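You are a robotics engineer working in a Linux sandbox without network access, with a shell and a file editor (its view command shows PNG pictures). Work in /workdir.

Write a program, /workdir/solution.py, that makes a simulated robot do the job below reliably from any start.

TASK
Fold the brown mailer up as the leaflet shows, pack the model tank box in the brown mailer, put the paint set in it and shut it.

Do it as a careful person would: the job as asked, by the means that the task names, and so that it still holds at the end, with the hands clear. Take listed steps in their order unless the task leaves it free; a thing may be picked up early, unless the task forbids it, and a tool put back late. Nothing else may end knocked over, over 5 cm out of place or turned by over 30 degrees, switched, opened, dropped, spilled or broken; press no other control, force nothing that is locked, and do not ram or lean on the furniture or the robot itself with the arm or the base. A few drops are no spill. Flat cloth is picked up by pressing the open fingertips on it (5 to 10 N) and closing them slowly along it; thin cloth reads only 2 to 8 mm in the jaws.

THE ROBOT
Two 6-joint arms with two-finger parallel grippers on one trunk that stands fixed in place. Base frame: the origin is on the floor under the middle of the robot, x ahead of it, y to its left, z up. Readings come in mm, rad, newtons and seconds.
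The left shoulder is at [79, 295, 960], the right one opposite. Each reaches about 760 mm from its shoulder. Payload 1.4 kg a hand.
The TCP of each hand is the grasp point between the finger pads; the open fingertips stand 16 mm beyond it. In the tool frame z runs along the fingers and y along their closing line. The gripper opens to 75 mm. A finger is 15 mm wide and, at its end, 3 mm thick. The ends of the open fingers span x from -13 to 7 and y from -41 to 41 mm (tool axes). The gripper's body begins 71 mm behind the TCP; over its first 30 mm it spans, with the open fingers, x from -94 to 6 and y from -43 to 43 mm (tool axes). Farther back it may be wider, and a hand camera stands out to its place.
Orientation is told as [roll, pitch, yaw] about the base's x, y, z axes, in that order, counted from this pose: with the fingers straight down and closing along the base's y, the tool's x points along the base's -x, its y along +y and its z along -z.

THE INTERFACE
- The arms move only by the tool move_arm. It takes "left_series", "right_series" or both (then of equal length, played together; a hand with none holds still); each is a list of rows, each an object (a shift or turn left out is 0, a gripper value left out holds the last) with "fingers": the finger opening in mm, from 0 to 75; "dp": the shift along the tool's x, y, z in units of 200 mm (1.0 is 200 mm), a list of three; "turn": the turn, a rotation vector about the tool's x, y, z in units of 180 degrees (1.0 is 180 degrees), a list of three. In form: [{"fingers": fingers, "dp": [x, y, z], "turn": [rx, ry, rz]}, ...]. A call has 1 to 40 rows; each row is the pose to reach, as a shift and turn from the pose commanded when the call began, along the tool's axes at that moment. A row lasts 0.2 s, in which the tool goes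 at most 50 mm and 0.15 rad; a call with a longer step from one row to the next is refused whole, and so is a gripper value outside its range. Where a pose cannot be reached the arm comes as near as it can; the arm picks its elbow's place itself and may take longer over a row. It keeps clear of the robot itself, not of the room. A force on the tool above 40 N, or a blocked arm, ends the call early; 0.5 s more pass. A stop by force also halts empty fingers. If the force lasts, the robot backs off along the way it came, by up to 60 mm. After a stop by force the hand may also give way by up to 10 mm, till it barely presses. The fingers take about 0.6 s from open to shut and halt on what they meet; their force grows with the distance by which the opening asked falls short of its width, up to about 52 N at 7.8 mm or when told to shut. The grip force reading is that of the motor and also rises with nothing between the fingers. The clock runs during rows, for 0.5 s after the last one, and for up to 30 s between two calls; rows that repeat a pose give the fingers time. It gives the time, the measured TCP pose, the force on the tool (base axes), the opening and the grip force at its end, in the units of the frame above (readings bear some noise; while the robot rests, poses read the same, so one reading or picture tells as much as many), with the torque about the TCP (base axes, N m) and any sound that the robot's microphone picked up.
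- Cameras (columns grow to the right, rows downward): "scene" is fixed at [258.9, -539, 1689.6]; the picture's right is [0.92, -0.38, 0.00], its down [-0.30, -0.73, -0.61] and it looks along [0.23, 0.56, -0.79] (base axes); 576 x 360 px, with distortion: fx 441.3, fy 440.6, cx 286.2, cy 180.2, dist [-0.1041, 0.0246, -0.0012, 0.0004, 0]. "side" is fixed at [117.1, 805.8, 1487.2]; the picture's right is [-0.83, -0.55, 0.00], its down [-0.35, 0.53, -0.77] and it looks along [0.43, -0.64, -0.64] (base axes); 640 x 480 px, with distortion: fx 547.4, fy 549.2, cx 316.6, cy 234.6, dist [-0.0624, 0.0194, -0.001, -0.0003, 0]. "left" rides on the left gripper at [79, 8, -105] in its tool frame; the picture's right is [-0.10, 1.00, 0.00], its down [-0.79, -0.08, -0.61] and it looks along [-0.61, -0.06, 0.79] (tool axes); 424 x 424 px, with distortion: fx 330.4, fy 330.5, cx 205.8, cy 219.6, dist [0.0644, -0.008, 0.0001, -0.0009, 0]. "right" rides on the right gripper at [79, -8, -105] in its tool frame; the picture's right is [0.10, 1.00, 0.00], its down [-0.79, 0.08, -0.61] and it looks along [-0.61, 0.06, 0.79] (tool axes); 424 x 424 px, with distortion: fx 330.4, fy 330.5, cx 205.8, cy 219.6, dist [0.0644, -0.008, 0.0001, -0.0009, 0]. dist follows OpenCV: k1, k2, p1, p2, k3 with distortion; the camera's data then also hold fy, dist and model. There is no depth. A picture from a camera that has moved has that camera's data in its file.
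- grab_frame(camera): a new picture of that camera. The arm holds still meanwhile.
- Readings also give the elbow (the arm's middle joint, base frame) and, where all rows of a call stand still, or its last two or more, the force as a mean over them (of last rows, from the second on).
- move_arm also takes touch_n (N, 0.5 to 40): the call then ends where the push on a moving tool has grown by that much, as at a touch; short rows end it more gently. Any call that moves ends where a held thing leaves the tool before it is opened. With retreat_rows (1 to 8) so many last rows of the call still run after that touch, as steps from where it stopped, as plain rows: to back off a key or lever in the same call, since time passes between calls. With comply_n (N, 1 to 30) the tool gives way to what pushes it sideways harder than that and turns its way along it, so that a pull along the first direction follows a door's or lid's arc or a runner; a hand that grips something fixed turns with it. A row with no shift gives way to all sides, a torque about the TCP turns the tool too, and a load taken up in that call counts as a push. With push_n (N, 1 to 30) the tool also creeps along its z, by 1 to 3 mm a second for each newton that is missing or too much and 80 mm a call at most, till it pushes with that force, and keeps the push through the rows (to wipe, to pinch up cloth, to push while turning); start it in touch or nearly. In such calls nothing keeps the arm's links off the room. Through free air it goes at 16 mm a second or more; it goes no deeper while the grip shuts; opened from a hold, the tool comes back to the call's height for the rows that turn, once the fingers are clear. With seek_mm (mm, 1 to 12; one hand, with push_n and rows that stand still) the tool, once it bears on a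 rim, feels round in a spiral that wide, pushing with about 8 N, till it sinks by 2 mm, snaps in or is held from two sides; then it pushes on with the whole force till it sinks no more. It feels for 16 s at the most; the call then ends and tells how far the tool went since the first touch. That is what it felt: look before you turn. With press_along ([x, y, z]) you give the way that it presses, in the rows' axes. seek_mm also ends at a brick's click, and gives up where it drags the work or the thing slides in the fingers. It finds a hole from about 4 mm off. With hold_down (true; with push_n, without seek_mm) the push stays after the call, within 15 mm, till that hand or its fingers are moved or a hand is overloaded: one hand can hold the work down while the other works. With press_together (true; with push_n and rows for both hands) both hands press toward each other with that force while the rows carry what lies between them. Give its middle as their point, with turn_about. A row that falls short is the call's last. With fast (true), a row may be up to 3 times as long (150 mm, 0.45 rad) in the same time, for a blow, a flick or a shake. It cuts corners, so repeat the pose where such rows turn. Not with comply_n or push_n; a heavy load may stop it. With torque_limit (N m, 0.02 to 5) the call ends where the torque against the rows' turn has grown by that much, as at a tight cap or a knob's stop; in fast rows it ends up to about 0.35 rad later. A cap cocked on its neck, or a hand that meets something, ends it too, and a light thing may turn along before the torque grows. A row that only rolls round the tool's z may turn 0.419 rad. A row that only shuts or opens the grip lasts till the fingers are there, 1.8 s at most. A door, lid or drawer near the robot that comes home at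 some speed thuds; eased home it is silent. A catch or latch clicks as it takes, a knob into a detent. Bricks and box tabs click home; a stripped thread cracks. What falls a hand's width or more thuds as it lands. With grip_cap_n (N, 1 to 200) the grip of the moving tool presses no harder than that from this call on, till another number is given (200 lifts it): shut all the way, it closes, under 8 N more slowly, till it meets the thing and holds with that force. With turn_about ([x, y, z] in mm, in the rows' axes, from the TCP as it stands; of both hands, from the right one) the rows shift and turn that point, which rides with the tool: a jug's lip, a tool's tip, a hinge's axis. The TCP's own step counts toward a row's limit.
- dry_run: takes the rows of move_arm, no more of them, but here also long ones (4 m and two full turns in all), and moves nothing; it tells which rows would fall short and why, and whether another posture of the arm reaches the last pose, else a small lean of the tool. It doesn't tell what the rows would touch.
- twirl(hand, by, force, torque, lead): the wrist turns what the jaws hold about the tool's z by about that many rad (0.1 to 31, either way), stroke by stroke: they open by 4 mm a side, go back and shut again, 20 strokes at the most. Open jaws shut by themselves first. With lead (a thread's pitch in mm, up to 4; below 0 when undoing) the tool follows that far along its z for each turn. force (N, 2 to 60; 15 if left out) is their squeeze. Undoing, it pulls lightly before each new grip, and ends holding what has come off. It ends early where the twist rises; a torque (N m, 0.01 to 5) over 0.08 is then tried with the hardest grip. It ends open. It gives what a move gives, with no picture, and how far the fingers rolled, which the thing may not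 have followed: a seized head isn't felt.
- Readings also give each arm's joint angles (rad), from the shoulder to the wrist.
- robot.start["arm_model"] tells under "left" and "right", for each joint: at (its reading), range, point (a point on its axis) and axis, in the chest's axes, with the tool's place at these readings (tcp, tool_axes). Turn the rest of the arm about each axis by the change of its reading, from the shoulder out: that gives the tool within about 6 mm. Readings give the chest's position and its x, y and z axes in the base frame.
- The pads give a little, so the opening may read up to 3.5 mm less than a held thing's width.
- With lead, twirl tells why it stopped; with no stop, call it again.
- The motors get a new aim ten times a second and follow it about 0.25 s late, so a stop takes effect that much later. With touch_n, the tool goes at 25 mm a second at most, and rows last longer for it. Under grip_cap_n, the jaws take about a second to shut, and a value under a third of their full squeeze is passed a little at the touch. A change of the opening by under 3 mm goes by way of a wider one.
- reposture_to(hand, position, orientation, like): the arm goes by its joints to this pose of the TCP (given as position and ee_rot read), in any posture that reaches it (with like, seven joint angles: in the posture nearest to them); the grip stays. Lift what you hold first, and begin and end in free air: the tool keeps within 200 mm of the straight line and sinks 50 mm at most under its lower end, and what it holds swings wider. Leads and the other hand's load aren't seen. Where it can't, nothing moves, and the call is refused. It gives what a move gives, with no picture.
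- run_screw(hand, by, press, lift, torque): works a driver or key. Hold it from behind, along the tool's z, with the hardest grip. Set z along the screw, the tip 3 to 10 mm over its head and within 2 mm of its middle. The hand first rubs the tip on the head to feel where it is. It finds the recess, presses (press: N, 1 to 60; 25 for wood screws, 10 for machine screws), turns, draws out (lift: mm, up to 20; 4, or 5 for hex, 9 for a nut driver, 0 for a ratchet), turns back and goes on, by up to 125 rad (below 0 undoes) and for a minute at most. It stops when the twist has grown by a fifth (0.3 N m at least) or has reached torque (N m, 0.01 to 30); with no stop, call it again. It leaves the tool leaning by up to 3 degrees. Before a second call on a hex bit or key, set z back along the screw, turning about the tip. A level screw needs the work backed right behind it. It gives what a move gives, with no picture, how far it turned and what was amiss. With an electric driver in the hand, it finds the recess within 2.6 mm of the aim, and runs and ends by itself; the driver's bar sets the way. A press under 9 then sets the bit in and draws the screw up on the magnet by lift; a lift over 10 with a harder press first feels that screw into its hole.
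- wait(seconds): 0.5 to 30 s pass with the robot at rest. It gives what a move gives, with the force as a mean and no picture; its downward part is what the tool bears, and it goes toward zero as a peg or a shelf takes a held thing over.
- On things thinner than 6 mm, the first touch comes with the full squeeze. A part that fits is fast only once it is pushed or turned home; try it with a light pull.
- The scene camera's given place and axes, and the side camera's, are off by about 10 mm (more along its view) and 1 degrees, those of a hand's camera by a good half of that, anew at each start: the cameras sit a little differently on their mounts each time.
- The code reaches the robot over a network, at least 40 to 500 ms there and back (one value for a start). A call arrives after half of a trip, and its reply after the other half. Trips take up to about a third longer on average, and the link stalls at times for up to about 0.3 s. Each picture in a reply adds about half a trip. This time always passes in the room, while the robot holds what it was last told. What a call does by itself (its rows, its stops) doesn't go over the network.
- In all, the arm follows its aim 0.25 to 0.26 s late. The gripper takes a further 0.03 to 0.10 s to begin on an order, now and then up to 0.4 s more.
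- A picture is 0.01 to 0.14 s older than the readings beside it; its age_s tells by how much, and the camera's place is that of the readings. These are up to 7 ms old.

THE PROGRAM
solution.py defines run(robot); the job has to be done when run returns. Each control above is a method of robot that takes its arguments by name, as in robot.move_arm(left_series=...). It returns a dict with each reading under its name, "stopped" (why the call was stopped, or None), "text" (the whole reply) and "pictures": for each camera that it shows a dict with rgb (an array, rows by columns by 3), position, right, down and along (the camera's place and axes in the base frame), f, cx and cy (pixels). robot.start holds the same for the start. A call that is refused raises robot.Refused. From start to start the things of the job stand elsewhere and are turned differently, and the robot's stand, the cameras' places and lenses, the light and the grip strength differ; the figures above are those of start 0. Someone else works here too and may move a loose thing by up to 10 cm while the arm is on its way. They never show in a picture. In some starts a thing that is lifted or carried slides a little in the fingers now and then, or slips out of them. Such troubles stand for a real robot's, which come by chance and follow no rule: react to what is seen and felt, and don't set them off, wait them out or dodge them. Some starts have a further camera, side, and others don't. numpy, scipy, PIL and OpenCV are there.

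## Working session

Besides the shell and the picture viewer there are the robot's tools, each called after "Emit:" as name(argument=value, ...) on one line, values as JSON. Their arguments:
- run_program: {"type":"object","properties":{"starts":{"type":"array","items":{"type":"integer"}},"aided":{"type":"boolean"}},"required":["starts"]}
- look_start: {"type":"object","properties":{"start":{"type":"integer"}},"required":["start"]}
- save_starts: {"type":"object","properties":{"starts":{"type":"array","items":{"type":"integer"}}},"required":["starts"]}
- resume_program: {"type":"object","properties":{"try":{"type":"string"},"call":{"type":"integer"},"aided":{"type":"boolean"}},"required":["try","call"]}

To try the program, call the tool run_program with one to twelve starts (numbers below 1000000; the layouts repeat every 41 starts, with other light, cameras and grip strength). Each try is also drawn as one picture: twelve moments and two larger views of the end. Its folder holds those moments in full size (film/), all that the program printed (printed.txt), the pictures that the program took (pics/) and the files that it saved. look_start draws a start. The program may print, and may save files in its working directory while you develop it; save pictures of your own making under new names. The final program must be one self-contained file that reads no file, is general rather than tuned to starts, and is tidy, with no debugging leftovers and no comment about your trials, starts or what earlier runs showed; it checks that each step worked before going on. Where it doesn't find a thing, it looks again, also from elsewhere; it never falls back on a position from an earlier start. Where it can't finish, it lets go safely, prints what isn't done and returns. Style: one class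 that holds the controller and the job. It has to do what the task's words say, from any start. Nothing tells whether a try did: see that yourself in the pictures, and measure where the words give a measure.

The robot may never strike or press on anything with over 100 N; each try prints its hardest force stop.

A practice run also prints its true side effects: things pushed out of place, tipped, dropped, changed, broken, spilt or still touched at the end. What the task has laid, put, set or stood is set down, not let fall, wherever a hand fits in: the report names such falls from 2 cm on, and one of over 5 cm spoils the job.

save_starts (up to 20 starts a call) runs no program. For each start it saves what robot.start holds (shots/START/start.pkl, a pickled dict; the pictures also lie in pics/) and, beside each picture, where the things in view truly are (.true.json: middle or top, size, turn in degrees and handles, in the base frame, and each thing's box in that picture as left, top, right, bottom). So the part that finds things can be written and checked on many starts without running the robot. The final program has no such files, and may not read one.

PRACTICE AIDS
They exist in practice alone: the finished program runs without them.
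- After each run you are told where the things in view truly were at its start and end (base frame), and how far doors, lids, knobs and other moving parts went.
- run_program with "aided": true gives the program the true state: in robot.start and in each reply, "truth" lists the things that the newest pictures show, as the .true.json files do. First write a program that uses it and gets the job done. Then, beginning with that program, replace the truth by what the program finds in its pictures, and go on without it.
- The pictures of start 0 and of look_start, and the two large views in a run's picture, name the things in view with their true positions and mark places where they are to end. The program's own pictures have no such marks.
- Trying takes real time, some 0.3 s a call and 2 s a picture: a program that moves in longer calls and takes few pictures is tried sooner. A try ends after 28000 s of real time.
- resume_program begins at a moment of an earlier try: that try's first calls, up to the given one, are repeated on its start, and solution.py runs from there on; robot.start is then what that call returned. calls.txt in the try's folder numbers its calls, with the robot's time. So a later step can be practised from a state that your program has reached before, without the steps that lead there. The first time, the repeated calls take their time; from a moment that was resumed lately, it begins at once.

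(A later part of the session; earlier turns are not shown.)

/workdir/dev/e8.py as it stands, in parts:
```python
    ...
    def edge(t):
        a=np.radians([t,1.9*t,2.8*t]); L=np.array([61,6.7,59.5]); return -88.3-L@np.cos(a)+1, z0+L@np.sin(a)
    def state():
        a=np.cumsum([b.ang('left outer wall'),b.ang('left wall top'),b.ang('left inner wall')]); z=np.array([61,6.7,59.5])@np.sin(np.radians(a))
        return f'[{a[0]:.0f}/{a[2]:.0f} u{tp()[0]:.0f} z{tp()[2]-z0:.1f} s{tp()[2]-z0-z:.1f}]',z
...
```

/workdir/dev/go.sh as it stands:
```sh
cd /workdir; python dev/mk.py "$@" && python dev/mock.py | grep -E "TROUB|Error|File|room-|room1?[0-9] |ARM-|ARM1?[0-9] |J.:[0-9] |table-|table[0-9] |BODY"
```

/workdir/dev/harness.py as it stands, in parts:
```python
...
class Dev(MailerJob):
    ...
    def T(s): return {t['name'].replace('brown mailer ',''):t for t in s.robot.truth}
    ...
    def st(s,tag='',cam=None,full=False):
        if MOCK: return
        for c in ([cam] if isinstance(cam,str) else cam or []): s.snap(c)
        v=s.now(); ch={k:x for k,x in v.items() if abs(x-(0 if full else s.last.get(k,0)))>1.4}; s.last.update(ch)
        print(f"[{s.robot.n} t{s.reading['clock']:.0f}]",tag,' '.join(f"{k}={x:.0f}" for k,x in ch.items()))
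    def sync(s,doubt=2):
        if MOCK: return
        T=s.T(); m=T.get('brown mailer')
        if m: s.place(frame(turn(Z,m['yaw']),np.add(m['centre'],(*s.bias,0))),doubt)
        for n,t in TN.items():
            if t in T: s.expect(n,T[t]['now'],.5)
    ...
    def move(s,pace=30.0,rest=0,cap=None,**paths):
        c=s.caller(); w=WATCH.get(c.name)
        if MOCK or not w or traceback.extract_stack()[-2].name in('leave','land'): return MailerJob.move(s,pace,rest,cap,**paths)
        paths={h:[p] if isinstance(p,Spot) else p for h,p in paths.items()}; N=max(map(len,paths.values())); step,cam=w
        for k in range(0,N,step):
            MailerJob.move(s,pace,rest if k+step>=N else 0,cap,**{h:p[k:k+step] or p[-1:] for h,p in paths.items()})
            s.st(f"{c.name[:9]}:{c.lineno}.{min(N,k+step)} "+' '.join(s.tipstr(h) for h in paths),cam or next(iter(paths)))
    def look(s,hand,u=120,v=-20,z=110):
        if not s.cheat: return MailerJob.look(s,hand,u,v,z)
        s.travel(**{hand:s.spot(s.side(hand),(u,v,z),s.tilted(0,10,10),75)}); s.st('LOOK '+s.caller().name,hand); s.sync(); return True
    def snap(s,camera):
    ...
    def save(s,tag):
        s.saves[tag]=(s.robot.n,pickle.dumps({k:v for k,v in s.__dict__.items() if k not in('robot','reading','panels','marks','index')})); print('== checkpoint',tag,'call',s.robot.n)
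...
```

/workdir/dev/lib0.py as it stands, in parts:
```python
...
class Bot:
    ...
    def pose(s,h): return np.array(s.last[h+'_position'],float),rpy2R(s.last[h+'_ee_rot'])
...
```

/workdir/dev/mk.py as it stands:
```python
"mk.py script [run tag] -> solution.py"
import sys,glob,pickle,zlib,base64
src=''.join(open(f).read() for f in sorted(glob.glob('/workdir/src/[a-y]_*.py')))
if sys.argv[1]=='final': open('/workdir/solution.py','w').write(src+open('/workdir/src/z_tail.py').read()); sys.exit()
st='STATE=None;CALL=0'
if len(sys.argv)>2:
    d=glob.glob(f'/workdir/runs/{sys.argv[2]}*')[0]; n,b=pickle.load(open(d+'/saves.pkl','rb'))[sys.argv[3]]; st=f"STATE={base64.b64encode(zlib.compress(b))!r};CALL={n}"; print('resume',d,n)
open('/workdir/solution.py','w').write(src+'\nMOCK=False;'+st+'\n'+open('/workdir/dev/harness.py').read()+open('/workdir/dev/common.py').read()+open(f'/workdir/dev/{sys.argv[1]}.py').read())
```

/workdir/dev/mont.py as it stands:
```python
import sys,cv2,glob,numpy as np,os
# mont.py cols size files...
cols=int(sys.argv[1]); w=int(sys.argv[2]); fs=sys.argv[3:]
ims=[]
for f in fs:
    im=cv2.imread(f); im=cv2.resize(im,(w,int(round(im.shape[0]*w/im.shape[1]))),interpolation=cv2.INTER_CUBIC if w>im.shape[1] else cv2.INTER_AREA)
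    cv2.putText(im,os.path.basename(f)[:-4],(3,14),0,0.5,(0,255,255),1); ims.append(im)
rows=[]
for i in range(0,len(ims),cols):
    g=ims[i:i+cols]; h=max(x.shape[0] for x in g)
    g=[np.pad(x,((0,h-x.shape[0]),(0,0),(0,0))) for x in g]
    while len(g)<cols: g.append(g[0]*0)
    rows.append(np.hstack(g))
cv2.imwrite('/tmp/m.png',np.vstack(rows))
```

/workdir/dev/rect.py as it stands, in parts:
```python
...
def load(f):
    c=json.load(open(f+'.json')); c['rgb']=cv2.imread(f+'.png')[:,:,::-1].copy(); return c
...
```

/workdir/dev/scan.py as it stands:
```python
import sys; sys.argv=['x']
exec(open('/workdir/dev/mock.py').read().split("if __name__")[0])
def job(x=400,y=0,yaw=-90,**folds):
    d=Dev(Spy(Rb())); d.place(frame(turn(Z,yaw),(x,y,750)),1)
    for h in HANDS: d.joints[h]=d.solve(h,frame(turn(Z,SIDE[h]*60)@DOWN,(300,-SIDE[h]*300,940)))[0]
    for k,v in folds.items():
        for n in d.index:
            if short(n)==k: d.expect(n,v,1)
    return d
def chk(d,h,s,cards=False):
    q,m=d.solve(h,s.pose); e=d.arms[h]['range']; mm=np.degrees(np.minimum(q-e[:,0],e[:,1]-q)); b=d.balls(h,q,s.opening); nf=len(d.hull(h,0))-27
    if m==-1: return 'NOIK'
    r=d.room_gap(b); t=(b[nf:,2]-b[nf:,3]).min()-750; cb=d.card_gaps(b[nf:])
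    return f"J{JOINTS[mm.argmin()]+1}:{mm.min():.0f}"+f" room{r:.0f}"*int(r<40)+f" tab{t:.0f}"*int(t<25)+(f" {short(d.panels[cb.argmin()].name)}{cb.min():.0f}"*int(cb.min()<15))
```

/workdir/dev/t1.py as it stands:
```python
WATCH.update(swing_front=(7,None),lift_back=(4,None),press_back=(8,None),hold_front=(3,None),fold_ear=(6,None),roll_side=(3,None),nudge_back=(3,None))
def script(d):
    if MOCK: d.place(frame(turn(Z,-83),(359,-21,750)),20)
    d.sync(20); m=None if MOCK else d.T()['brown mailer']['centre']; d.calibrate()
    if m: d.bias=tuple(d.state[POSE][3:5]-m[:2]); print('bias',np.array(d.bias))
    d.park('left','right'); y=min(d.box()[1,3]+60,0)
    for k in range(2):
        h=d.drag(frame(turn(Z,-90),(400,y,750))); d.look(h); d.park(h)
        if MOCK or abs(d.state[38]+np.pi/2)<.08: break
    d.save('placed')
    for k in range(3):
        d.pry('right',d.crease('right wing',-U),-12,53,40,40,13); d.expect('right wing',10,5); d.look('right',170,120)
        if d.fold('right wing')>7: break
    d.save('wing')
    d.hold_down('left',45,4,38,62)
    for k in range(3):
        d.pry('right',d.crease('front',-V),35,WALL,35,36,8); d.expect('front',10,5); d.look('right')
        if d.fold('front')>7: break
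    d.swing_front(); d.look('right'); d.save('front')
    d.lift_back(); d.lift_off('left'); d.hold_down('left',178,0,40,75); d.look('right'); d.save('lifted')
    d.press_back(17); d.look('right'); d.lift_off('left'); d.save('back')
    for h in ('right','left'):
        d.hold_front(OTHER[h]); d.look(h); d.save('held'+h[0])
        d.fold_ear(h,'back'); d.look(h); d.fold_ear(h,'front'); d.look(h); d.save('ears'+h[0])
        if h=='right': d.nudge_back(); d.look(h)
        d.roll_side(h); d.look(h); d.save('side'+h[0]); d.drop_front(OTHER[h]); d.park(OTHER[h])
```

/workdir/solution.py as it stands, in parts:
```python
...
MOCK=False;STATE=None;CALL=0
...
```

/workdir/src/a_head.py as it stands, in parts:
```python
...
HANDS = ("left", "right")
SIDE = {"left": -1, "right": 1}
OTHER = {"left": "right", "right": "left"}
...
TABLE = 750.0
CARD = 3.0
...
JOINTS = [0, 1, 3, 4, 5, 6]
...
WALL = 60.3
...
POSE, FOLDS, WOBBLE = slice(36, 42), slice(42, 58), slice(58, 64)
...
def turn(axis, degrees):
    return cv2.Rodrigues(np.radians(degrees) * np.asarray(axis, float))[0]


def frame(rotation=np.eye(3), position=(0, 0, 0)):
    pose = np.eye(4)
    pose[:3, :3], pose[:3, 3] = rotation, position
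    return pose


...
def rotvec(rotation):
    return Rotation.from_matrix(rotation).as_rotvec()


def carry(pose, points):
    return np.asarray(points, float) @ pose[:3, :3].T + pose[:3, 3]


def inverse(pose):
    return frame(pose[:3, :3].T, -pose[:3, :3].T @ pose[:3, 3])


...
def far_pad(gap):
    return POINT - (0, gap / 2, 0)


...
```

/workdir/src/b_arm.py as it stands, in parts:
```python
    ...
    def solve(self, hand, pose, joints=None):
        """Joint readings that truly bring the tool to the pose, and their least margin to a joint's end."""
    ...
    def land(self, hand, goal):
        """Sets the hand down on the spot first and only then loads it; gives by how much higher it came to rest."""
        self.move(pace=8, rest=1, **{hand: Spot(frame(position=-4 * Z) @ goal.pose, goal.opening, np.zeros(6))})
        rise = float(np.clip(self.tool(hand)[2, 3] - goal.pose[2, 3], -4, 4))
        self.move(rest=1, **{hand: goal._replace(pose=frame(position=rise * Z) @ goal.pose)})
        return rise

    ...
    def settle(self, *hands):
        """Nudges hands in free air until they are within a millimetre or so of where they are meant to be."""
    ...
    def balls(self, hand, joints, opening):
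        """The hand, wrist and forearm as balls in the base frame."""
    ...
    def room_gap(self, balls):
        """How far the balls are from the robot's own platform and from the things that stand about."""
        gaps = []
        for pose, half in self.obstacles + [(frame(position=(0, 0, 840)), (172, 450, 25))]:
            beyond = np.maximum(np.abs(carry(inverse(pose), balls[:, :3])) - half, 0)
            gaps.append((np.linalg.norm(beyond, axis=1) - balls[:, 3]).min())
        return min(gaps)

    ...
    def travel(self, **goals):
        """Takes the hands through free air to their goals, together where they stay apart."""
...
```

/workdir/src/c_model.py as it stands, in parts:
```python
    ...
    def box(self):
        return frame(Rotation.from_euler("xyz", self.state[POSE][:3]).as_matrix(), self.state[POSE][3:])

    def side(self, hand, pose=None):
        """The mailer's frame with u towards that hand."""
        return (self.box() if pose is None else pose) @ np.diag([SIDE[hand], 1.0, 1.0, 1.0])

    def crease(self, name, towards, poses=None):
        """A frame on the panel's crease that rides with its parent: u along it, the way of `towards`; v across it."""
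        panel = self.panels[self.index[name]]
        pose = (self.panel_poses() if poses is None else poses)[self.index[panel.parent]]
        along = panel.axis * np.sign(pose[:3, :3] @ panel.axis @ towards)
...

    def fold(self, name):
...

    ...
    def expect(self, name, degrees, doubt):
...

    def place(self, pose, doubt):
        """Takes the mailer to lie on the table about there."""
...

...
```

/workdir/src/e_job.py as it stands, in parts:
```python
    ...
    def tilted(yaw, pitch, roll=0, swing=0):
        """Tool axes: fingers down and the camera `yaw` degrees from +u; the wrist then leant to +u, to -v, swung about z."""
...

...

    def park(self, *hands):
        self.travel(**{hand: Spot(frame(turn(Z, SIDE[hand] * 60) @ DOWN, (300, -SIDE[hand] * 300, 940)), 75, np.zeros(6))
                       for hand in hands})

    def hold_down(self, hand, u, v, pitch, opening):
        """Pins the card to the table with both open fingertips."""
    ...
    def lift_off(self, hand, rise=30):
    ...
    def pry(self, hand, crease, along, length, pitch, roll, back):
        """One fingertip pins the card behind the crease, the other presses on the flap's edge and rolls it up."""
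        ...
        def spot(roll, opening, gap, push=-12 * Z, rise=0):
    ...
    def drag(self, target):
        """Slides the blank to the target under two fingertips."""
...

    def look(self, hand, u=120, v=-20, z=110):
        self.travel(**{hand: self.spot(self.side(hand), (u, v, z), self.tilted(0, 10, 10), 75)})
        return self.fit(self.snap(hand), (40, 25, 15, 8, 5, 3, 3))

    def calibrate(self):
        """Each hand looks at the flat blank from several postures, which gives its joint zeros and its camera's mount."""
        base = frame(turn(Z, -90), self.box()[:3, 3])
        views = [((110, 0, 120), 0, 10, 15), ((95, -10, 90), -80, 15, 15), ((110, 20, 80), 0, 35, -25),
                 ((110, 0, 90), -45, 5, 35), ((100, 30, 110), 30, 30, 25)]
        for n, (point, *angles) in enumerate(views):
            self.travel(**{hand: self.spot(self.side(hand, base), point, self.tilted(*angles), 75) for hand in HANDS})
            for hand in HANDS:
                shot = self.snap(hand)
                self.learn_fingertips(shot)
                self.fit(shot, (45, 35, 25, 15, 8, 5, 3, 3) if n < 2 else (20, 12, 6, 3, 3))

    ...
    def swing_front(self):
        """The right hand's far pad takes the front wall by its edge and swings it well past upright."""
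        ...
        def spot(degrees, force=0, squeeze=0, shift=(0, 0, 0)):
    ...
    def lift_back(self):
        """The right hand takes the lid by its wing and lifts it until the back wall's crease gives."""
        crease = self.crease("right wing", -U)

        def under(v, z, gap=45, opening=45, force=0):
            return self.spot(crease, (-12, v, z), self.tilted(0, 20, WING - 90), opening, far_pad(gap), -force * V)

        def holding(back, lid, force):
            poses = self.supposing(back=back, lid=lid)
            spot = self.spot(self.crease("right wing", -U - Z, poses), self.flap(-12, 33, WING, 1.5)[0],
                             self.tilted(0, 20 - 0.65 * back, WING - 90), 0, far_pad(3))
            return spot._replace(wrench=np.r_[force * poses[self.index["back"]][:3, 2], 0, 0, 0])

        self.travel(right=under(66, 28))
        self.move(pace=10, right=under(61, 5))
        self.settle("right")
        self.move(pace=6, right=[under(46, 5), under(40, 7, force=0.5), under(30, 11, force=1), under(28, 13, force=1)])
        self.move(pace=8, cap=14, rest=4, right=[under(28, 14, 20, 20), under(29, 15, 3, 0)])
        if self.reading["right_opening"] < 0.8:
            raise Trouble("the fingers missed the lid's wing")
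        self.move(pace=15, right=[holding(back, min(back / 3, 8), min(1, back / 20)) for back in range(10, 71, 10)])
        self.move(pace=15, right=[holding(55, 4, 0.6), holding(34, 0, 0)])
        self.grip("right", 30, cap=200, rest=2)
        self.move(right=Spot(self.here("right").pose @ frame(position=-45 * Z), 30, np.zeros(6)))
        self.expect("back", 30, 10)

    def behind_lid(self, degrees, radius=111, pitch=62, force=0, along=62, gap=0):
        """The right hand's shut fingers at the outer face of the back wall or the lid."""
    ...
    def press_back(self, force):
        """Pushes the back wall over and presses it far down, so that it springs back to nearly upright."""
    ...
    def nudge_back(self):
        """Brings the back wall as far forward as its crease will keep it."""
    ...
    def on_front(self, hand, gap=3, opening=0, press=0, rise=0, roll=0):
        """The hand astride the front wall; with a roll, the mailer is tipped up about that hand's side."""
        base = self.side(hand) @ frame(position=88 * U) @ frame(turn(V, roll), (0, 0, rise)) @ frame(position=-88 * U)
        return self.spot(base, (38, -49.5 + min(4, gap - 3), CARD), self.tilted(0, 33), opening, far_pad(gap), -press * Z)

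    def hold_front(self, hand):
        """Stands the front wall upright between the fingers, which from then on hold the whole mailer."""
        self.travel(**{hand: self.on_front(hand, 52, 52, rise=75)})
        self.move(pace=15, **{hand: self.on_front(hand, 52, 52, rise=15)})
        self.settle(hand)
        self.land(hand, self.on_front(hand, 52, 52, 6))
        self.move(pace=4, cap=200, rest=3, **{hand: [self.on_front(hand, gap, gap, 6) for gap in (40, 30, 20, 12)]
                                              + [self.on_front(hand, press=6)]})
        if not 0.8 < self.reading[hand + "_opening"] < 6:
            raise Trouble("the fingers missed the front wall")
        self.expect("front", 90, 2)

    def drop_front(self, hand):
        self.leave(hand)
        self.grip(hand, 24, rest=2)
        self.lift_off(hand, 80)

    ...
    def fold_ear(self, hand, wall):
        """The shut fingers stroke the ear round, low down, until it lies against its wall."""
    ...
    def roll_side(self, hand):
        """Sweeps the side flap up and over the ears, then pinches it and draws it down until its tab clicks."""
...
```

```bash
cd /workdir; python - <<'E'
import json,glob,collections
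names=collections.Counter()
for n in range(41):
    seen={}
    for f in glob.glob(f'shots/{n}/pics/*.true.json'):
        t=json.load(open(f)); t=t if isinstance(t,list) else t.get('things',t)
        for o in t: seen[o['name']]=o
    for k in seen:
        if 'brown mailer ' not in k: names[k]+=1
    g=lambda k:[o for m,o in seen.items() if k in m and 'brown mailer ' not in m][0]
    L,M=g('leaflet'),g('brown mailer'); T=g('tank'); P=g('paint')
    r=lambda o:f"({o['centre'][0]:.0f},{o['centre'][1]:.0f},{o['yaw']:.0f})"
    print(n,'M',r(M),'L',r(L),'T',r(T),'P',r(P))
print(names); print(L)
E
ls runs/055*; grep -n "lean" runs/055*/*.txt | head
```

```text
0 M (451,-37,-124) L (661,434,-89) T (397,373,-110) P (744,-78,180)
calls.txt
film
film.png
log.pkl
pics
printed.txt
read.pkl
saves.pkl
solution.py
runs/055_start6/printed.txt:10:  TXT 306 the left forearm leant on something, up to 11 N
runs/055_start6/printed.txt:11:  TXT 307 the left forearm leant on something, up to 15 N
runs/055_start6/printed.txt:12:  TXT 308 the left forearm leant on something, up to 15 N
runs/055_start6/printed.txt:13:  TXT 309 the left forearm leant on something, up to 20 N
runs/055_start6/printed.txt:14:  TXT 310 the left forearm leant on something, up to 19 N
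runs/055_start6/printed.txt:17:  TXT 312 the right forearm leant on something, up to 4 NTraceback (most recent call last):
  File "<stdin>", line 11, in <module>
  File "<stdin>", line 10, in <lambda>
IndexError: list index out of range
```

View /workdir/start0/pics/000_side.png

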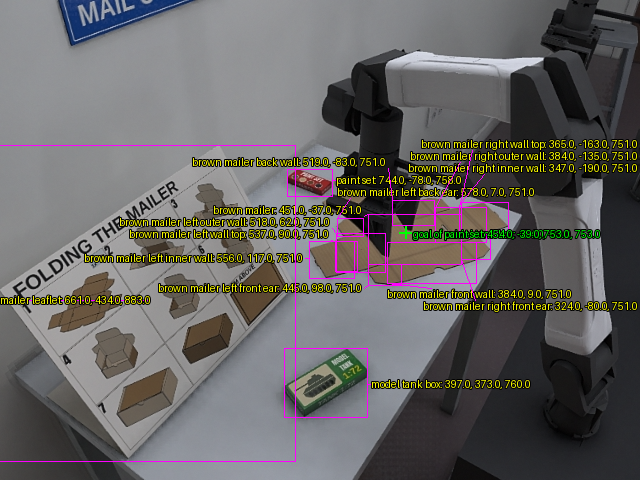

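```bash
cd /workdir; cat > /tmp/a.py <<'E'
import json,glob,collections
exec(open('/workdir/dev/scan.py').read())
names=collections.Counter(); LAY={}
for n in range(41):
    seen={}
    for f in glob.glob(f'shots/{n}/pics/*.true.json'):
        t=json.load(open(f)); t=t if isinstance(t,list) else t.get('things',t)
        for o in t: seen[o['name']]=o
    for k in seen:
        if 'brown mailer ' not in k: names[k]+=1
    g=lambda k:([o for m,o in seen.items() if k in m and 'brown mailer ' not in m]+[None])[0]
    L,M=g('leaflet'),g('brown mailer'); T=g('tank'); P=g('paint'); LAY[n]=(M,L,T,P)
    r=lambda o:f"({o['centre'][0]:.0f},{o['centre'][1]:.0f},{o['yaw']:.0f})" if o else '-'
    print(n,'M',r(M),'L',r(L),'T',r(T),'P',r(P))
pickle.dump(LAY,open('dev/lay.pkl','wb'))
print(names); print(LAY[6][1])
R=pickle.load(open('runs/055_start6/read.pkl','rb')); d=job()
L=LAY[6][1]; P=frame(turn(Z,L['yaw']),L['centre'])
for n,k,r in R:
    if n in(306,309,312):
        h='left' if n<312 else 'right'
        b=d.balls(h,np.array(r[h+'_joint angles'])[JOINTS],0)[-12:]
        print(n); print(np.c_[b,carry(inverse(P),b[:,:3])][:8])
E
python /tmp/a.py
```

```text
0 M (451,-37,-124) L (661,434,-89) T (397,373,-110) P (744,-78,180)
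1 M (441,35,-84) L - T (449,315,-140) P (556,-229,-12)
2 M (356,-88,-91) L - T (424,237,-168) P (584,-287,-34)
3 M (349,-78,-59) L - T (423,310,-158) P (614,-260,-13)
4 M (454,-48,-87) L (621,332,-93) T (373,231,65) P (659,-290,70)
5 M (470,-118,-70) L - T (468,260,-98) P (662,-249,88)
6 M (359,-21,-83) L - T (369,354,-59) P (631,-86,-169)
7 M (444,130,-117) L - T (403,473,-8) P (569,-124,-10)
8 M (349,1,-99) L - T (409,294,-100) P (493,-244,148)
9 M (456,76,-101) L - T (555,393,-166) P (767,-129,140)
10 M (328,-25,-118) L - T (384,339,44) P (599,-282,-118)
11 M (391,108,-103) L - T (483,381,-79) P (536,-116,102)
12 M (363,-13,-88) L (665,378,-86) T (434,338,78) P (593,-220,4)
13 M (471,-92,-74) L - T (521,225,-25) P (644,-257,29)
14 M (458,8,-67) L - T (633,314,-71) P (773,-122,55)
15 M (352,-45,-82) L - T (354,335,98) P (644,-171,157)
16 M (387,73,-100) L (605,436,-91) T (291,315,15) P (561,-141,175)
17 M (345,-36,-87) L (635,336,-87) T (398,228,156) P (651,-258,27)
18 M (483,-31,14) L - T (381,296,-120) P (682,-157,89)
19 M (419,-96,-88) L - T (452,211,92) P (593,-261,10)
20 M (353,33,-95) L - T (427,425,-105) P (647,-105,141)
21 M (466,30,14) L - T (483,345,-40) P (528,-206,119)
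22 M (470,-41,-77) L - T (453,366,20) P (648,-216,38)
23 M (367,-165,-83) L (683,263,-87) T (512,138,85) P (607,-278,28)
24 M (417,3,-70) L - T (519,394,-165) P (603,-148,140)
25 M (330,101,-98) L (645,435,-90) T (378,413,142) P (457,-197,173)
26 M (336,17,-71) L (580,418,-97) T (270,345,-109) P (478,-173,-99)
27 M (312,-88,-83) L (631,339,-89) T (442,224,-57) P (496,-279,17)
28 M (321,99,-81) L - T (403,352,-113) P (583,-114,66)
29 M (502,38,67) L - T (522,400,42) P (778,-221,106)
30 M (289,29,-111) L (625,371,-85) T (376,435,-77) P (573,-122,-64)
31 M (452,117,-95) L - T (474,398,135) P (605,-96,8)
32 M (367,-10,-92) L - T (440,268,-35) P (568,-231,-57)
33 M (305,57,-99) L - T (446,275,-77) P (481,-174,-151)
34 M (411,-54,-78) L - T (521,312,136) P (679,-205,-18)
35 M (354,-37,-105) L - T (408,240,-61) P (419,-288,33)
36 M (421,-121,-85) L - T (446,348,60) P (650,-277,6)
37 M (462,-80,-56) L - T (450,283,-81) P (669,-209,-153)
38 M (396,11,150) L - T (373,271,12) P (514,-253,-61)
39 M (486,66,-101) L - T (392,362,78) P (750,-150,178)
40 M (379,-60,-82) L (625,312,-86) T (448,194,-66) P (546,-227,-6)
Counter({'brown mailer': 41, 'model tank box': 41, 'paint set': 41, 'mailer leaflet': 11})
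NoneTraceback (most recent call last):
  File "/tmp/a.py", line 18, in <module>
    L=LAY[6][1]; P=frame(turn(Z,L['yaw']),L['centre'])
                                ~^^^^^^^
TypeError: 'NoneType' object is not subscriptable
```

```bash
cd /workdir; python dev/mont.py 3 576 shots/6/pics/000_scene.png shots/23/pics/000_scene.png shots/29/pics/000_scene.png shots/2/pics/000_scene.png shots/13/pics/000_scene.png shots/38/pics/000_scene.png; sed -i "s/L=LAY\[6\]\[1\]; P=.*/P=np.eye(4); print(LAY[23][1])/" /tmp/a.py; python /tmp/a.py | tail -32
```

```text
39 M (486,66,-101) L - T (392,362,78) P (750,-150,178)
40 M (379,-60,-82) L (625,312,-86) T (448,194,-66) P (546,-227,-6)
Counter({'brown mailer': 41, 'model tank box': 41, 'paint set': 41, 'mailer leaflet': 11})
None
{'name': 'mailer leaflet', 'centre': [683.0, 263.0, 883.0], 'size': [420.0, 193.0, 265.0], 'yaw': -87.0, 'tilt': 0, 'foot_top_z': [750.0, 1015.0], 'box': [104, 300, 283, 441]}
306
[[ 493.4  245.2  951.3   35.   493.4  245.2  951.3]
 [ 527.   240.9  949.1   35.   527.   240.9  949.1]
 [ 559.7  236.7  947.    35.   559.7  236.7  947. ]
 [ 592.4  232.6  944.9   35.   592.4  232.6  944.9]
 [ 626.   228.3  942.7   35.   626.   228.3  942.7]
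 [ 564.4  236.1 1020.8   54.   564.4  236.1 1020.8]
 [ 515.3  242.3 1030.3   32.   515.3  242.3 1030.3]
 [ 475.9  247.3 1037.9   32.   475.9  247.3 1037.9]]
309
[[ 493.   215.9  919.9   35.   493.   215.9  919.9]
 [ 526.3  209.4  922.6   35.   526.3  209.4  922.6]
 [ 558.6  203.1  925.2   35.   558.6  203.1  925.2]
 [ 590.9  196.8  927.8   35.   590.9  196.8  927.8]
 [ 624.1  190.4  930.6   35.   624.1  190.4  930.6]
 [ 552.8  204.2  999.    54.   552.8  204.2  999. ]
 [ 505.2  213.4 1013.2   32.   505.2  213.4 1013.2]
 [ 467.2  220.8 1024.5   32.   467.2  220.8 1024.5]]
312
[[ 402.9 -105.7  952.3   35.   402.9 -105.7  952.3]
 [ 377.2 -120.3  935.4   35.   377.2 -120.3  935.4]
 [ 352.3 -134.4  919.1   35.   352.3 -134.4  919.1]
 [ 327.3 -148.5  902.7   35.   327.3 -148.5  902.7]
 [ 301.6 -163.1  885.9   35.   301.6 -163.1  885.9]
 [ 320.4 -152.4  983.3   54.   320.4 -152.4  983.3]
 [ 294.9 -166.9 1024.3   32.   294.9 -166.9 1024.3]
 [ 274.5 -178.5 1057.1   32.   274.5 -178.5 1057.1]]
```

View /tmp/m.png

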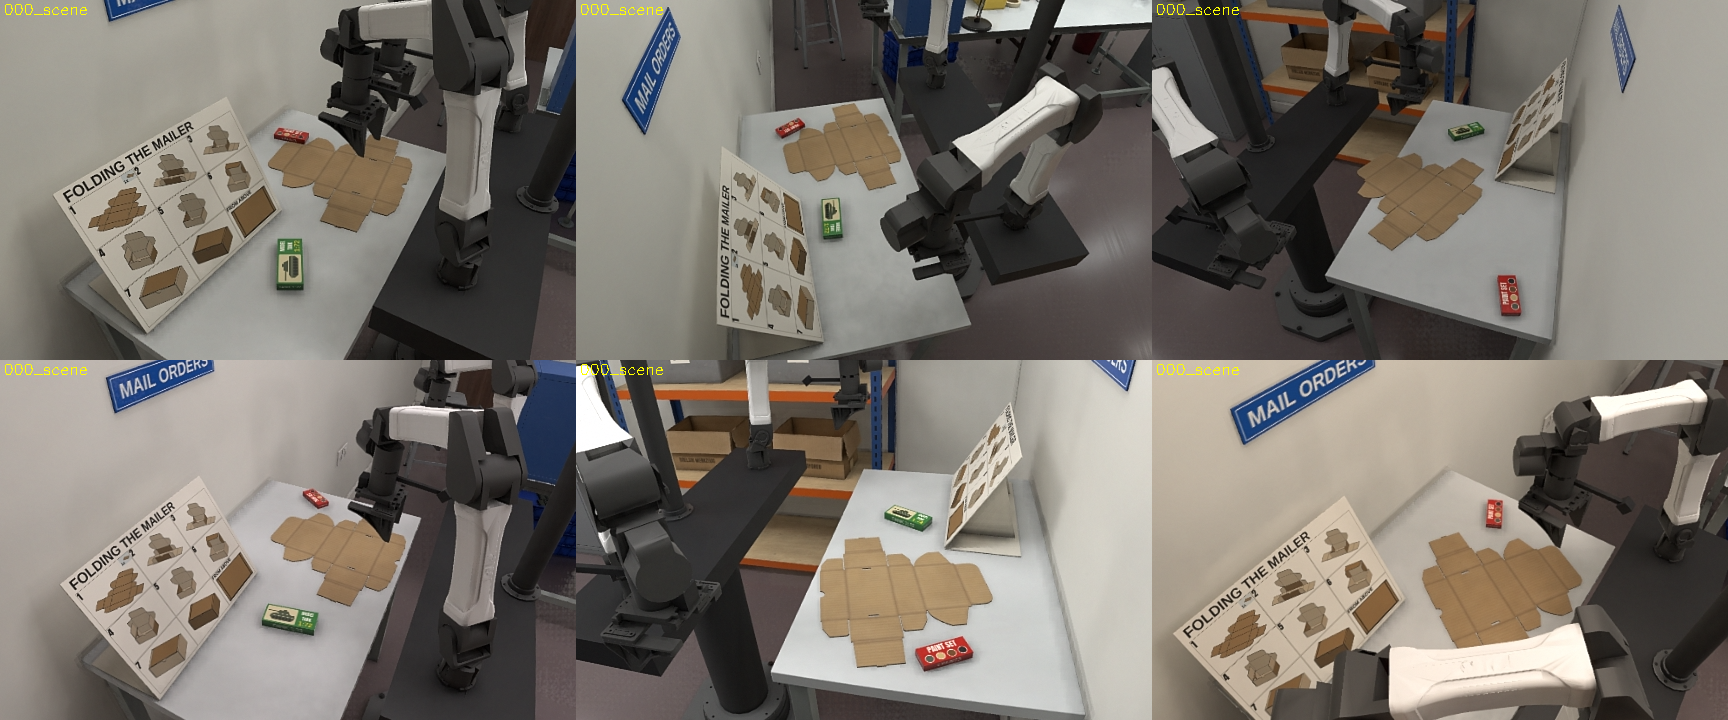

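```bash
cd /workdir; python - <<'E'
s=open('src/e_job.py').read()
s=s.replace('''    def drop_front(self, hand):''','''    def carry_to(self, hand, target):
        """The hand that holds the front wall slides the mailer to the target."""
        self.move(**{hand: self.on_front(hand, rise=3)})
        self.place(target, 5)
        self.move(pace=15, **{hand: self.on_front(hand, rise=3)})
        self.settle(hand)
        self.move(rest=1, **{hand: self.on_front(hand, press=6)})

    def drop_front(self, hand):''')
s=s.replace('''    def park(self, *hands):''','''    def mark_room(self, edge):
        """Notes the table's front edge, and keeps the arms off the leaflet, which leans at the back beside the blank."""
        beside = self.box()[1, 3]
        self.edge, self.lane = edge, min(beside + 60, 0)
        foot = frame(turn(V, 36), (edge + 305, beside + 400, TABLE))
        self.obstacles = [(foot @ frame(position=(50, 0, 165)), (50, 290, 165))]

    def site(self, yaw, nearest, margin):
        """A place for the mailer, no nearer to the robot than `nearest` and `margin` behind the table's edge."""
        return frame(turn(Z, yaw), (max(nearest, self.edge + margin), self.lane, TABLE))

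    def park(self, *hands):''')
open('src/e_job.py','w').write(s)
open('dev/t1.py','w').write('''WATCH.update(swing_front=(7,None),lift_back=(4,None),press_back=(8,None),hold_front=(3,None),fold_ear=(6,None),roll_side=(3,None),nudge_back=(3,None))
import os
CFG=eval(os.environ.get('CFG','(359,-21,-83,200)'))
def bring(d,T):
    for k in range(2):
        h=d.drag(T); d.look(h); d.park(h)
        if MOCK or np.linalg.norm(rotvec(d.box()[:3,:3]@T[:3,:3].T))<.08: break
def script(d):
    if MOCK: d.place(frame(turn(Z,CFG[2]),(*CFG[:2],750)),20)
    d.sync(20); d.mark_room(CFG[3]); m=None if MOCK else d.T()['brown mailer']['centre']; d.calibrate()
    if m: d.bias=tuple(d.state[POSE][3:5]-m[:2]); print('bias',np.array(d.bias))
    d.park('left','right'); bring(d,d.site(-90,400,120)); d.save('placed')
    d.hold_down('left',45,4,38,62)
    for k in range(3):
        d.pry('right',d.crease('front',-V),35,WALL,35,36,8); d.expect('front',10,5); d.look('right')
        if d.fold('front')>7: break
    d.swing_front(); d.look('right'); d.lift_off('left'); d.park('left','right'); d.save('front')
    bring(d,d.site(-100,355,60))
    for k in range(3):
        d.pry('right',d.crease('right wing',-U),-12,53,40,40,13); d.expect('right wing',10,5); d.look('right',170,120)
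        if d.fold('right wing')>7: break
    d.save('wing'); d.hold_down('left',45,4,38,62)
    d.lift_back(); d.lift_off('left'); d.hold_down('left',178,0,40,75); d.look('right'); d.save('lifted')
    d.press_back(17); d.look('right'); d.lift_off('left'); d.save('back')
    for h in ('right','left'):
        d.hold_front(OTHER[h]); d.carry_to(OTHER[h],d.site(-90+5*(h=='left'),365,65)); d.look(h); d.save('held'+h[0])
        d.fold_ear(h,'back'); d.look(h); d.fold_ear(h,'front'); d.look(h); d.save('ears'+h[0])
        if h=='right': d.nudge_back(); d.look(h)
        d.roll_side(h); d.look(h); d.save('side'+h[0]); d.drop_front(OTHER[h]); d.park(OTHER[h])
''')
E
for c in "(359,-21,-83,175)" "(367,-165,-83,240)" "(470,-118,-70,335)"; do echo $c; CFG=$c sh dev/go.sh t1 | cut -c1-130; done
```

```text
(359,-21,-83,175)
land:218 r n5 J5:54    fing base:-2 | BODY front:14
land:220 r n3 J5:57    fing base:-2 | BODY front:14
drag:707 r n4 J5:59    fing front:-7,base:-2 | BODY front:14
land:218 r n4 J4:66   bodytable15 fing lid:-1,rw:6 | BODY ro:12
land:220 r n3 J4:66   bodytable15 fing lid:-1,rw:6 | BODY ro:12
pry:687 r n4 J4:66   bodytable16 fing rw:-2,lid:-1 | BODY ro:13
press_back:792 r n9 J6:26    fing rw:-8 | BODY rw:7
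press_back:793 r n9 J6:30    fing rw:-8,lid:-4 | BODY rw:11
land:218 l n4 J4:45    fing base:-1,front:5 | BODY lfe:11
land:220 l n2 J4:45    fing base:-1,front:5 | BODY lfe:11
hold_front:823 l n12 J4:45    fing front:-8,base:-3,lfe:4 | BODY lfe:12
carry_to:831 l n1 J4:50    fing front:-2,base:2,lfe:6 | BODY lfe:12
carry_to:833 l n2 J4:48    fing front:-3,base:2,lfe:5 | BODY lfe:12
carry_to:835 l n2 J4:48    fing front:-2,base:-1,lfe:4 | BODY lfe:11
fold_ear:858 r n28 J4:26   bodytable8 fing rbe:-4,rw:-0,rfe:5,back:6 | BODY rfe:5,rw:5,front:9
fold_ear:860 r n12 J4:26    fing rfe:5 | BODY rfe:5,front:9
fold_ear:858 r n23 J4:27 room36  bodytable20 fing front:-4,rfe:-4 | BODY rw:13
fold_ear:860 r n12 J4:43   bodytable20 fing rfe:3,front:3 | BODY rw:13
nudge_back:808 r n18 J6:26    fing rw:-8,lid:-3 | BODY rw:10
roll_side:876 l n3 J4:45    fing front:-2,base:1,lfe:4 | BODY lfe:12
roll_side:879 l n1 J4:48    fing front:-2,base:-1,lfe:4 | BODY lfe:11
leave:225 l n2 J4:48    fing front:-2,base:-1,lfe:4 | BODY lfe:11
drop_front:839 l n3 J4:48    fing base:-1 | BODY lfe:11
leave:225 l n8 J4:48    fing base:-1 | BODY lfe:11
land:218 r n4 J4:43    fing rt:-2,ri:-2,base:-1,rfe:3 | BODY ri:11,rt:11,ro:13,rfe:13
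land:220 r n2 J4:43    fing rt:-2,ri:-2,base:-1,rfe:3 | BODY ri:11,rt:11,ro:13,rfe:13
hold_front:823 r n12 J4:44    fing base:-3,front:-2,rt:-1,ri:-1 | BODY ri:13,rt:13
fold_ear:858 l n28 J4:22 room35  bodytable8 fing lbe:-4,lw:2,lfe:5,back:6 | BODY lfe:5,lw:7,front:9
fold_ear:860 l n12 J4:22 room35   fing lfe:5 | BODY lfe:5,front:9
fold_ear:856 l n4 J4:20 room14  bodytable20 fing  
roll_side:875 l n14 J4:24 room11   fing  
roll_side:876 l n3 J4:23 room11  bodytable24 fing  
roll_side:878 l n3 J4:21 room15  bodytable24 fing li:-0 
roll_side:886 l n19 J4:20 room14 ARM33  fing  
(367,-165,-83,240)
calibrate:726 l n18 J5:3    fing  
calibrate:726 r n14 J5:5    fing  
TROUBLE the right hand cannot reach [ 391. -273.  872.]
  File "solution.py", line 982, in script
  File "solution.py", line 726, in calibrate
  File "solution.py", line 382, in travel
(470,-118,-70,335)
TROUBLE the left hand cannot reach [495.   1. 842.]
  File "solution.py", line 982, in script
  File "solution.py", line 726, in calibrate
  File "solution.py", line 382, in travel
```

```bash
cd /workdir; python - <<'E'
s=open('src/e_job.py').read()
s=s.replace("return self.spot(base, (38, -49.5 + min(4, gap - 3), CARD), self.tilted(0, 33)","return self.spot(base, (30, -49.5 + min(4, gap - 3), CARD), self.tilted(0, 31)")
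s=s.replace('''            self.travel(**{hand: self.spot(self.side(hand, base), point, self.tilted(*angles), 75) for hand in HANDS})
''','''            self.travel(**{hand: self.within_reach(hand, self.spot(self.side(hand, base), point, self.tilted(*angles), 75))
                           for hand in HANDS})
''')
s=s.replace('''    def look(self, hand, u=120, v=-20, z=110):
        self.travel(**{hand: self.spot(self.side(hand), (u, v, z), self.tilted(0, 10, 10), 75)})
''','''    def within_reach(self, hand, spot):
        """The spot, drawn towards the middle of the hand's range until the arm is at ease there."""
        way = np.array([350, -SIDE[hand] * 150, 880]) - spot.pose[:3, 3]
        for part in np.linspace(0, 1, 9):
            nearer = spot._replace(pose=frame(position=part * way) @ spot.pose)
            joints, margin = self.solve(hand, nearer.pose)
            if margin > 0.15 and self.room_gap(self.balls(hand, joints, spot.opening)) > 30:
                break
        return nearer

    def look(self, hand, u=120, v=-20, z=110):
        self.travel(**{hand: self.within_reach(hand, self.spot(self.side(hand), (u, v, z), self.tilted(0, 10, 10), 75))})
''')
s=s.replace('''        self.expect("back", 30, 10)
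''','''        self.expect("back", 30, 10)
        self.expect("right wing", 15, 6)
''')
open('src/e_job.py','w').write(s)
s=open('dev/t1.py').read()
s=s.replace("d.site(-90+5*(h=='left'),365,65)","d.site(-90,372,65)")
open('dev/t1.py','w').write(s)
s=open('dev/harness.py').read()
s=s.replace("s.travel(**{hand:s.spot(s.side(hand),(u,v,z),s.tilted(0,10,10),75)}); s.st(","s.travel(**{hand:s.within_reach(hand,s.spot(s.side(hand),(u,v,z),s.tilted(0,10,10),75))}); s.st(")
open('dev/harness.py','w').write(s)
E
for c in "(359,-21,-83,175)" "(367,-165,-83,240)" "(470,-118,-70,335)"; do echo $c; CFG=$c sh dev/go.sh t1 | cut -c1-130 | grep -v "BODY lfe:1\|BODY ro:1\|BODY front:14"; done
```

```text
(359,-21,-83,175)
press_back:804 r n9 J6:26    fing rw:-7 | BODY rw:6
press_back:805 r n9 J6:30    fing rw:-6,lid:-4 | BODY rw:10
land:218 l n4 J4:47    fing base:-1,front:5,lfe:6 | BODY lfe:6
land:220 l n2 J4:47    fing base:-1,front:5,lfe:6 | BODY lfe:6
hold_front:835 l n12 J4:47    fing front:-8,base:-3 | BODY lfe:8
carry_to:847 l n2 J4:52    fing front:-2,base:-1 | BODY lfe:8
fold_ear:870 r n28 J4:27   bodytable8 fing rbe:-4,rw:-1,rfe:5,back:6 | BODY rw:4,rfe:5,front:9
fold_ear:872 r n12 J4:27    fing rfe:5 | BODY rfe:5,front:9,rw:11
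fold_ear:870 r n23 J4:29  ARM36 bodytable20 fing front:-4,rfe:-4 | BODY rw:9
fold_ear:872 r n12 J4:45  ARM39 bodytable20 fing rfe:3,front:3 | BODY rw:9
nudge_back:820 r n18 J6:26    fing rw:-7,lid:-3 | BODY rw:11
roll_side:888 l n3 J4:49    fing front:-2,base:1 | BODY lfe:7
roll_side:891 l n1 J4:52    fing front:-2,base:-1 | BODY lfe:8
roll_side:900 r n12 J4:54  ARM9  fing rfe:1,rbe:5 
roll_side:904 r n8 J4:53  ARM17  fing rfe:-3,rbe:0,base:1,ro:2 | BODY rw:13
leave:225 r n2 J4:53  ARM17  fing rfe:-3,rbe:0,base:1,ro:2 | BODY rw:13
roll_side:906 r n3 J4:53  ARM17  fing ro:1,base:1 | BODY rw:13
leave:225 r n8 J4:53  ARM17  fing ro:1,base:1 | BODY rw:13
leave:225 l n2 J4:52    fing front:-2,base:-1 | BODY lfe:8
drop_front:851 l n3 J4:52    fing base:-1 | BODY lfe:8
leave:225 l n8 J4:52    fing base:-1 | BODY lfe:8
fold_ear:870 l n28 J4:27 room31  bodytable8 fing lbe:-4,lw:2,lfe:5,back:6 | BODY lfe:5,lw:7,front:9
fold_ear:872 l n12 J4:27    fing lfe:5 | BODY lfe:5,front:9
roll_side:900 l n12 J4:54  ARM9  fing lfe:1,lbe:5 
roll_side:904 l n8 J4:53  ARM17  fing lfe:-3,lbe:0,base:1,lo:2 
leave:225 l n2 J4:53  ARM17  fing lfe:-3,lbe:0,base:1,lo:2 
roll_side:906 l n3 J4:53  ARM17  fing lo:1,base:1 
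leave:225 l n8 J4:53  ARM17  fing lo:1,base:1 
(367,-165,-83,240)
calibrate:736 l n18 J5:3    fing  
land:218 r n5 J5:63    fing base:-2 | BODY front:13,rfe:14
land:220 r n3 J5:67    fing base:-2 | BODY front:13,rfe:14
press_back:804 r n9 J5:23    fing rw:-7 | BODY rw:6
press_back:805 r n9 J6:26    fing rw:-6,lid:-4 | BODY rw:10
look:960 r n19 J5:7    fing  
land:218 l n4 J6:66    fing base:-1,front:5,lfe:6 | BODY lfe:6
land:220 l n2 J6:66    fing base:-1,front:5,lfe:6 | BODY lfe:6
hold_front:835 l n12 J6:65    fing front:-8,base:-3 | BODY lfe:8
carry_to:847 l n2 J6:69    fing front:-2,base:-1 | BODY lfe:8
fold_ear:870 r n28 J7:12 room40  bodytable8 fing rbe:-4,rw:-1,rfe:5,back:6 | BODY rw:4,rfe:5,front:9
fold_ear:872 r n12 J7:5 room40   fing rfe:5 | BODY rfe:5,front:9,rw:11
TROUBLE the right hand finds no clear way
  File "solution.py", line 1011, in script
  File "solution.py", line 960, in look
  File "solution.py", line 382, in travel
(470,-118,-70,335)
calibrate:736 l n14 J5:9    fing  
calibrate:736 r n14 J5:9    fing  
leave:225 r n5 J5:9  ARM32  fing base:-2 
land:218 r n5 J5:52    fing base:-2 | BODY front:13,rfe:13
land:220 r n3 J5:55    fing base:-2 | BODY front:13,rfe:13
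press_back:804 r n9 J6:26    fing rw:-7 | BODY rw:6
press_back:805 r n9 J6:27    fing rw:-6,lid:-4 | BODY rw:10
land:218 l n4 J6:63    fing base:-1,front:5,lfe:6 | BODY lfe:6
land:220 l n2 J6:63    fing base:-1,front:5,lfe:6 | BODY lfe:6
hold_front:835 l n12 J6:62    fing front:-8,base:-3 | BODY lfe:8
carry_to:847 l n2 J6:66    fing front:-2,base:-1 | BODY lfe:8
fold_ear:870 r n28 J7:25   bodytable8 fing rbe:-4,rw:-1,rfe:5,back:6 | BODY rw:4,rfe:5,front:9
fold_ear:872 r n12 J7:19    fing rfe:5 | BODY rfe:5,front:9,rw:11
look:960 r n21 J7:6    fing  
fold_ear:870 r n23 J7:33  ARM36 bodytable20 fing front:-4,rfe:-4 | BODY rw:9
fold_ear:872 r n12 J7:31  ARM39 bodytable20 fing rfe:3,front:3 | BODY rw:9
nudge_back:819 r n16 J5:2    fing  
nudge_back:820 r n18 J5:13    fing rw:-7,lid:-3 | BODY rw:11
roll_side:888 l n3 J6:63    fing front:-2,base:1 | BODY lfe:7
roll_side:891 l n1 J6:66    fing front:-2,base:-1 | BODY lfe:8
roll_side:900 r n12 J4:51  ARM18  fing rfe:1,rbe:5 
roll_side:904 r n8 J4:50  ARM26  fing rfe:-3,rbe:0,base:1,ro:2 | BODY rw:13
leave:225 r n2 J4:50  ARM26  fing rfe:-3,rbe:0,base:1,ro:2 | BODY rw:13
roll_side:906 r n3 J4:50  ARM26  fing ro:1,base:1 | BODY rw:13
leave:225 r n8 J4:50  ARM26  fing ro:1,base:1 | BODY rw:13
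leave:225 l n2 J6:66    fing front:-2,base:-1 | BODY lfe:8
drop_front:851 l n3 J6:66    fing base:-1 | BODY lfe:8
leave:225 l n8 J5:60    fing base:-1 | BODY lfe:8
fold_ear:870 l n28 J4:40   bodytable8 fing lbe:-4,lw:2,lfe:5,back:6 | BODY lfe:5,lw:7,front:9
fold_ear:872 l n12 J4:39    fing lfe:5 | BODY lfe:5,front:9
roll_side:900 l n12 J5:59  ARM16  fing lfe:1,lbe:5 
```

```bash
cd /workdir; python - <<'E'
s=open('src/e_job.py').read()
s=s.replace('''        return self.spot(base, (30, -49.5 + min(4, gap - 3), CARD), self.tilted(0, 31), opening, far_pad(gap), -press * Z)''',
'''        point = (38, -49.5 + min(4, gap - 3), CARD if self.fold(hand + " outer") < 45 else 26)
        return self.spot(base, point, self.tilted(0, 33), opening, far_pad(gap), -press * Z)''')
s=s.replace("        self.land(hand, self.on_front(hand, 52, 52, 6))\n        self.move(pace=4, cap=200, rest=3, **{hand: [self.on_front(hand, gap, gap, 6) for gap in (40, 30, 20, 12)]\n                                              + [self.on_front(hand, press=6)]})\n",
"""        press = 6 if self.fold(hand + " outer") < 45 else 0
        self.move(pace=8, rest=1, **{hand: self.on_front(hand, 52, 52, rise=-press / 2)})
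        self.move(pace=4, cap=200, rest=3, **{hand: [self.on_front(hand, gap, gap, press) for gap in (52, 40, 30, 20, 12)]
                                              + [self.on_front(hand, press=press)]})
""")
s=s.replace("edge, min(beside + 60, 0)","edge, np.clip(beside, -105, 70)").replace("return frame(turn(Z, yaw), (max(","return frame(turn(Z, yaw + 0.08 * self.lane), (max(")
open('src/e_job.py','w').write(s)
E
for c in "(359,-21,-83,175)" "(367,-165,-83,240)" "(456,76,-101,310)"; do echo $c; CFG=$c sh dev/go.sh t1 | cut -c1-130 | grep -E "TROUB|File|room-|room1?[0-9] |ARM-|ARM1?[0-9] |J.:[0-9] |BODY [a-z]*:-"; done
```

```text
(359,-21,-83,175)
roll_side:902 l n12 J4:58  ARM18  fing lfe:1,lbe:5 
(367,-165,-83,240)
calibrate:736 l n18 J5:3    fing  
swing_front:759 r n3 J4:20 room11   fing front:6 
swing_front:761 r n13 J4:21 room16   fing front:-2 
fold_ear:872 r n28 J4:17 room19  bodytable8 fing rbe:-4,rw:-1,rfe:5,back:6 | BODY rw:4,rfe:5,front:9
fold_ear:874 r n12 J4:17 room19   fing rfe:5 | BODY rfe:5,front:9,rw:11
look:962 r n19 J7:6 room34   fing  
nudge_back:819 r n16 J5:9    fing  
look:962 r n16 J5:9    fing  
roll_side:889 r n10 J6:34 room1   fing  
roll_side:890 r n3 J6:34 room1  bodytable24 fing  
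roll_side:892 r n3 J4:34 room8  bodytable24 fing ri:-0 
roll_side:900 r n19 J4:28 room6 ARM33  fing  
(456,76,-101,310)
calibrate:736 l n13 J7:9    fing  
leave:225 r n6 J5:7  ARM32  fing base:-2 
TROUBLE the right hand cannot reach [530. -17. 777.]
  File "solution.py", line 1006, in script
  File "solution.py", line 688, in pry
  File "solution.py", line 955, in move
```

```bash
cd /workdir; sed -i 's/yaw + 0.08 \* self.lane/yaw + 0.04 * self.lane/' src/e_job.py; sh dev/go.sh t1 | cut -c1-130 | grep -E "TROUB|File|room-|room1?[0-9] |ARM-|ARM1?[0-9] |J.:[0-9] |BODY [a-z]*:-"
```

```text
roll_side:902 l n12 J4:58  ARM17  fing lfe:1,lbe:5 
```

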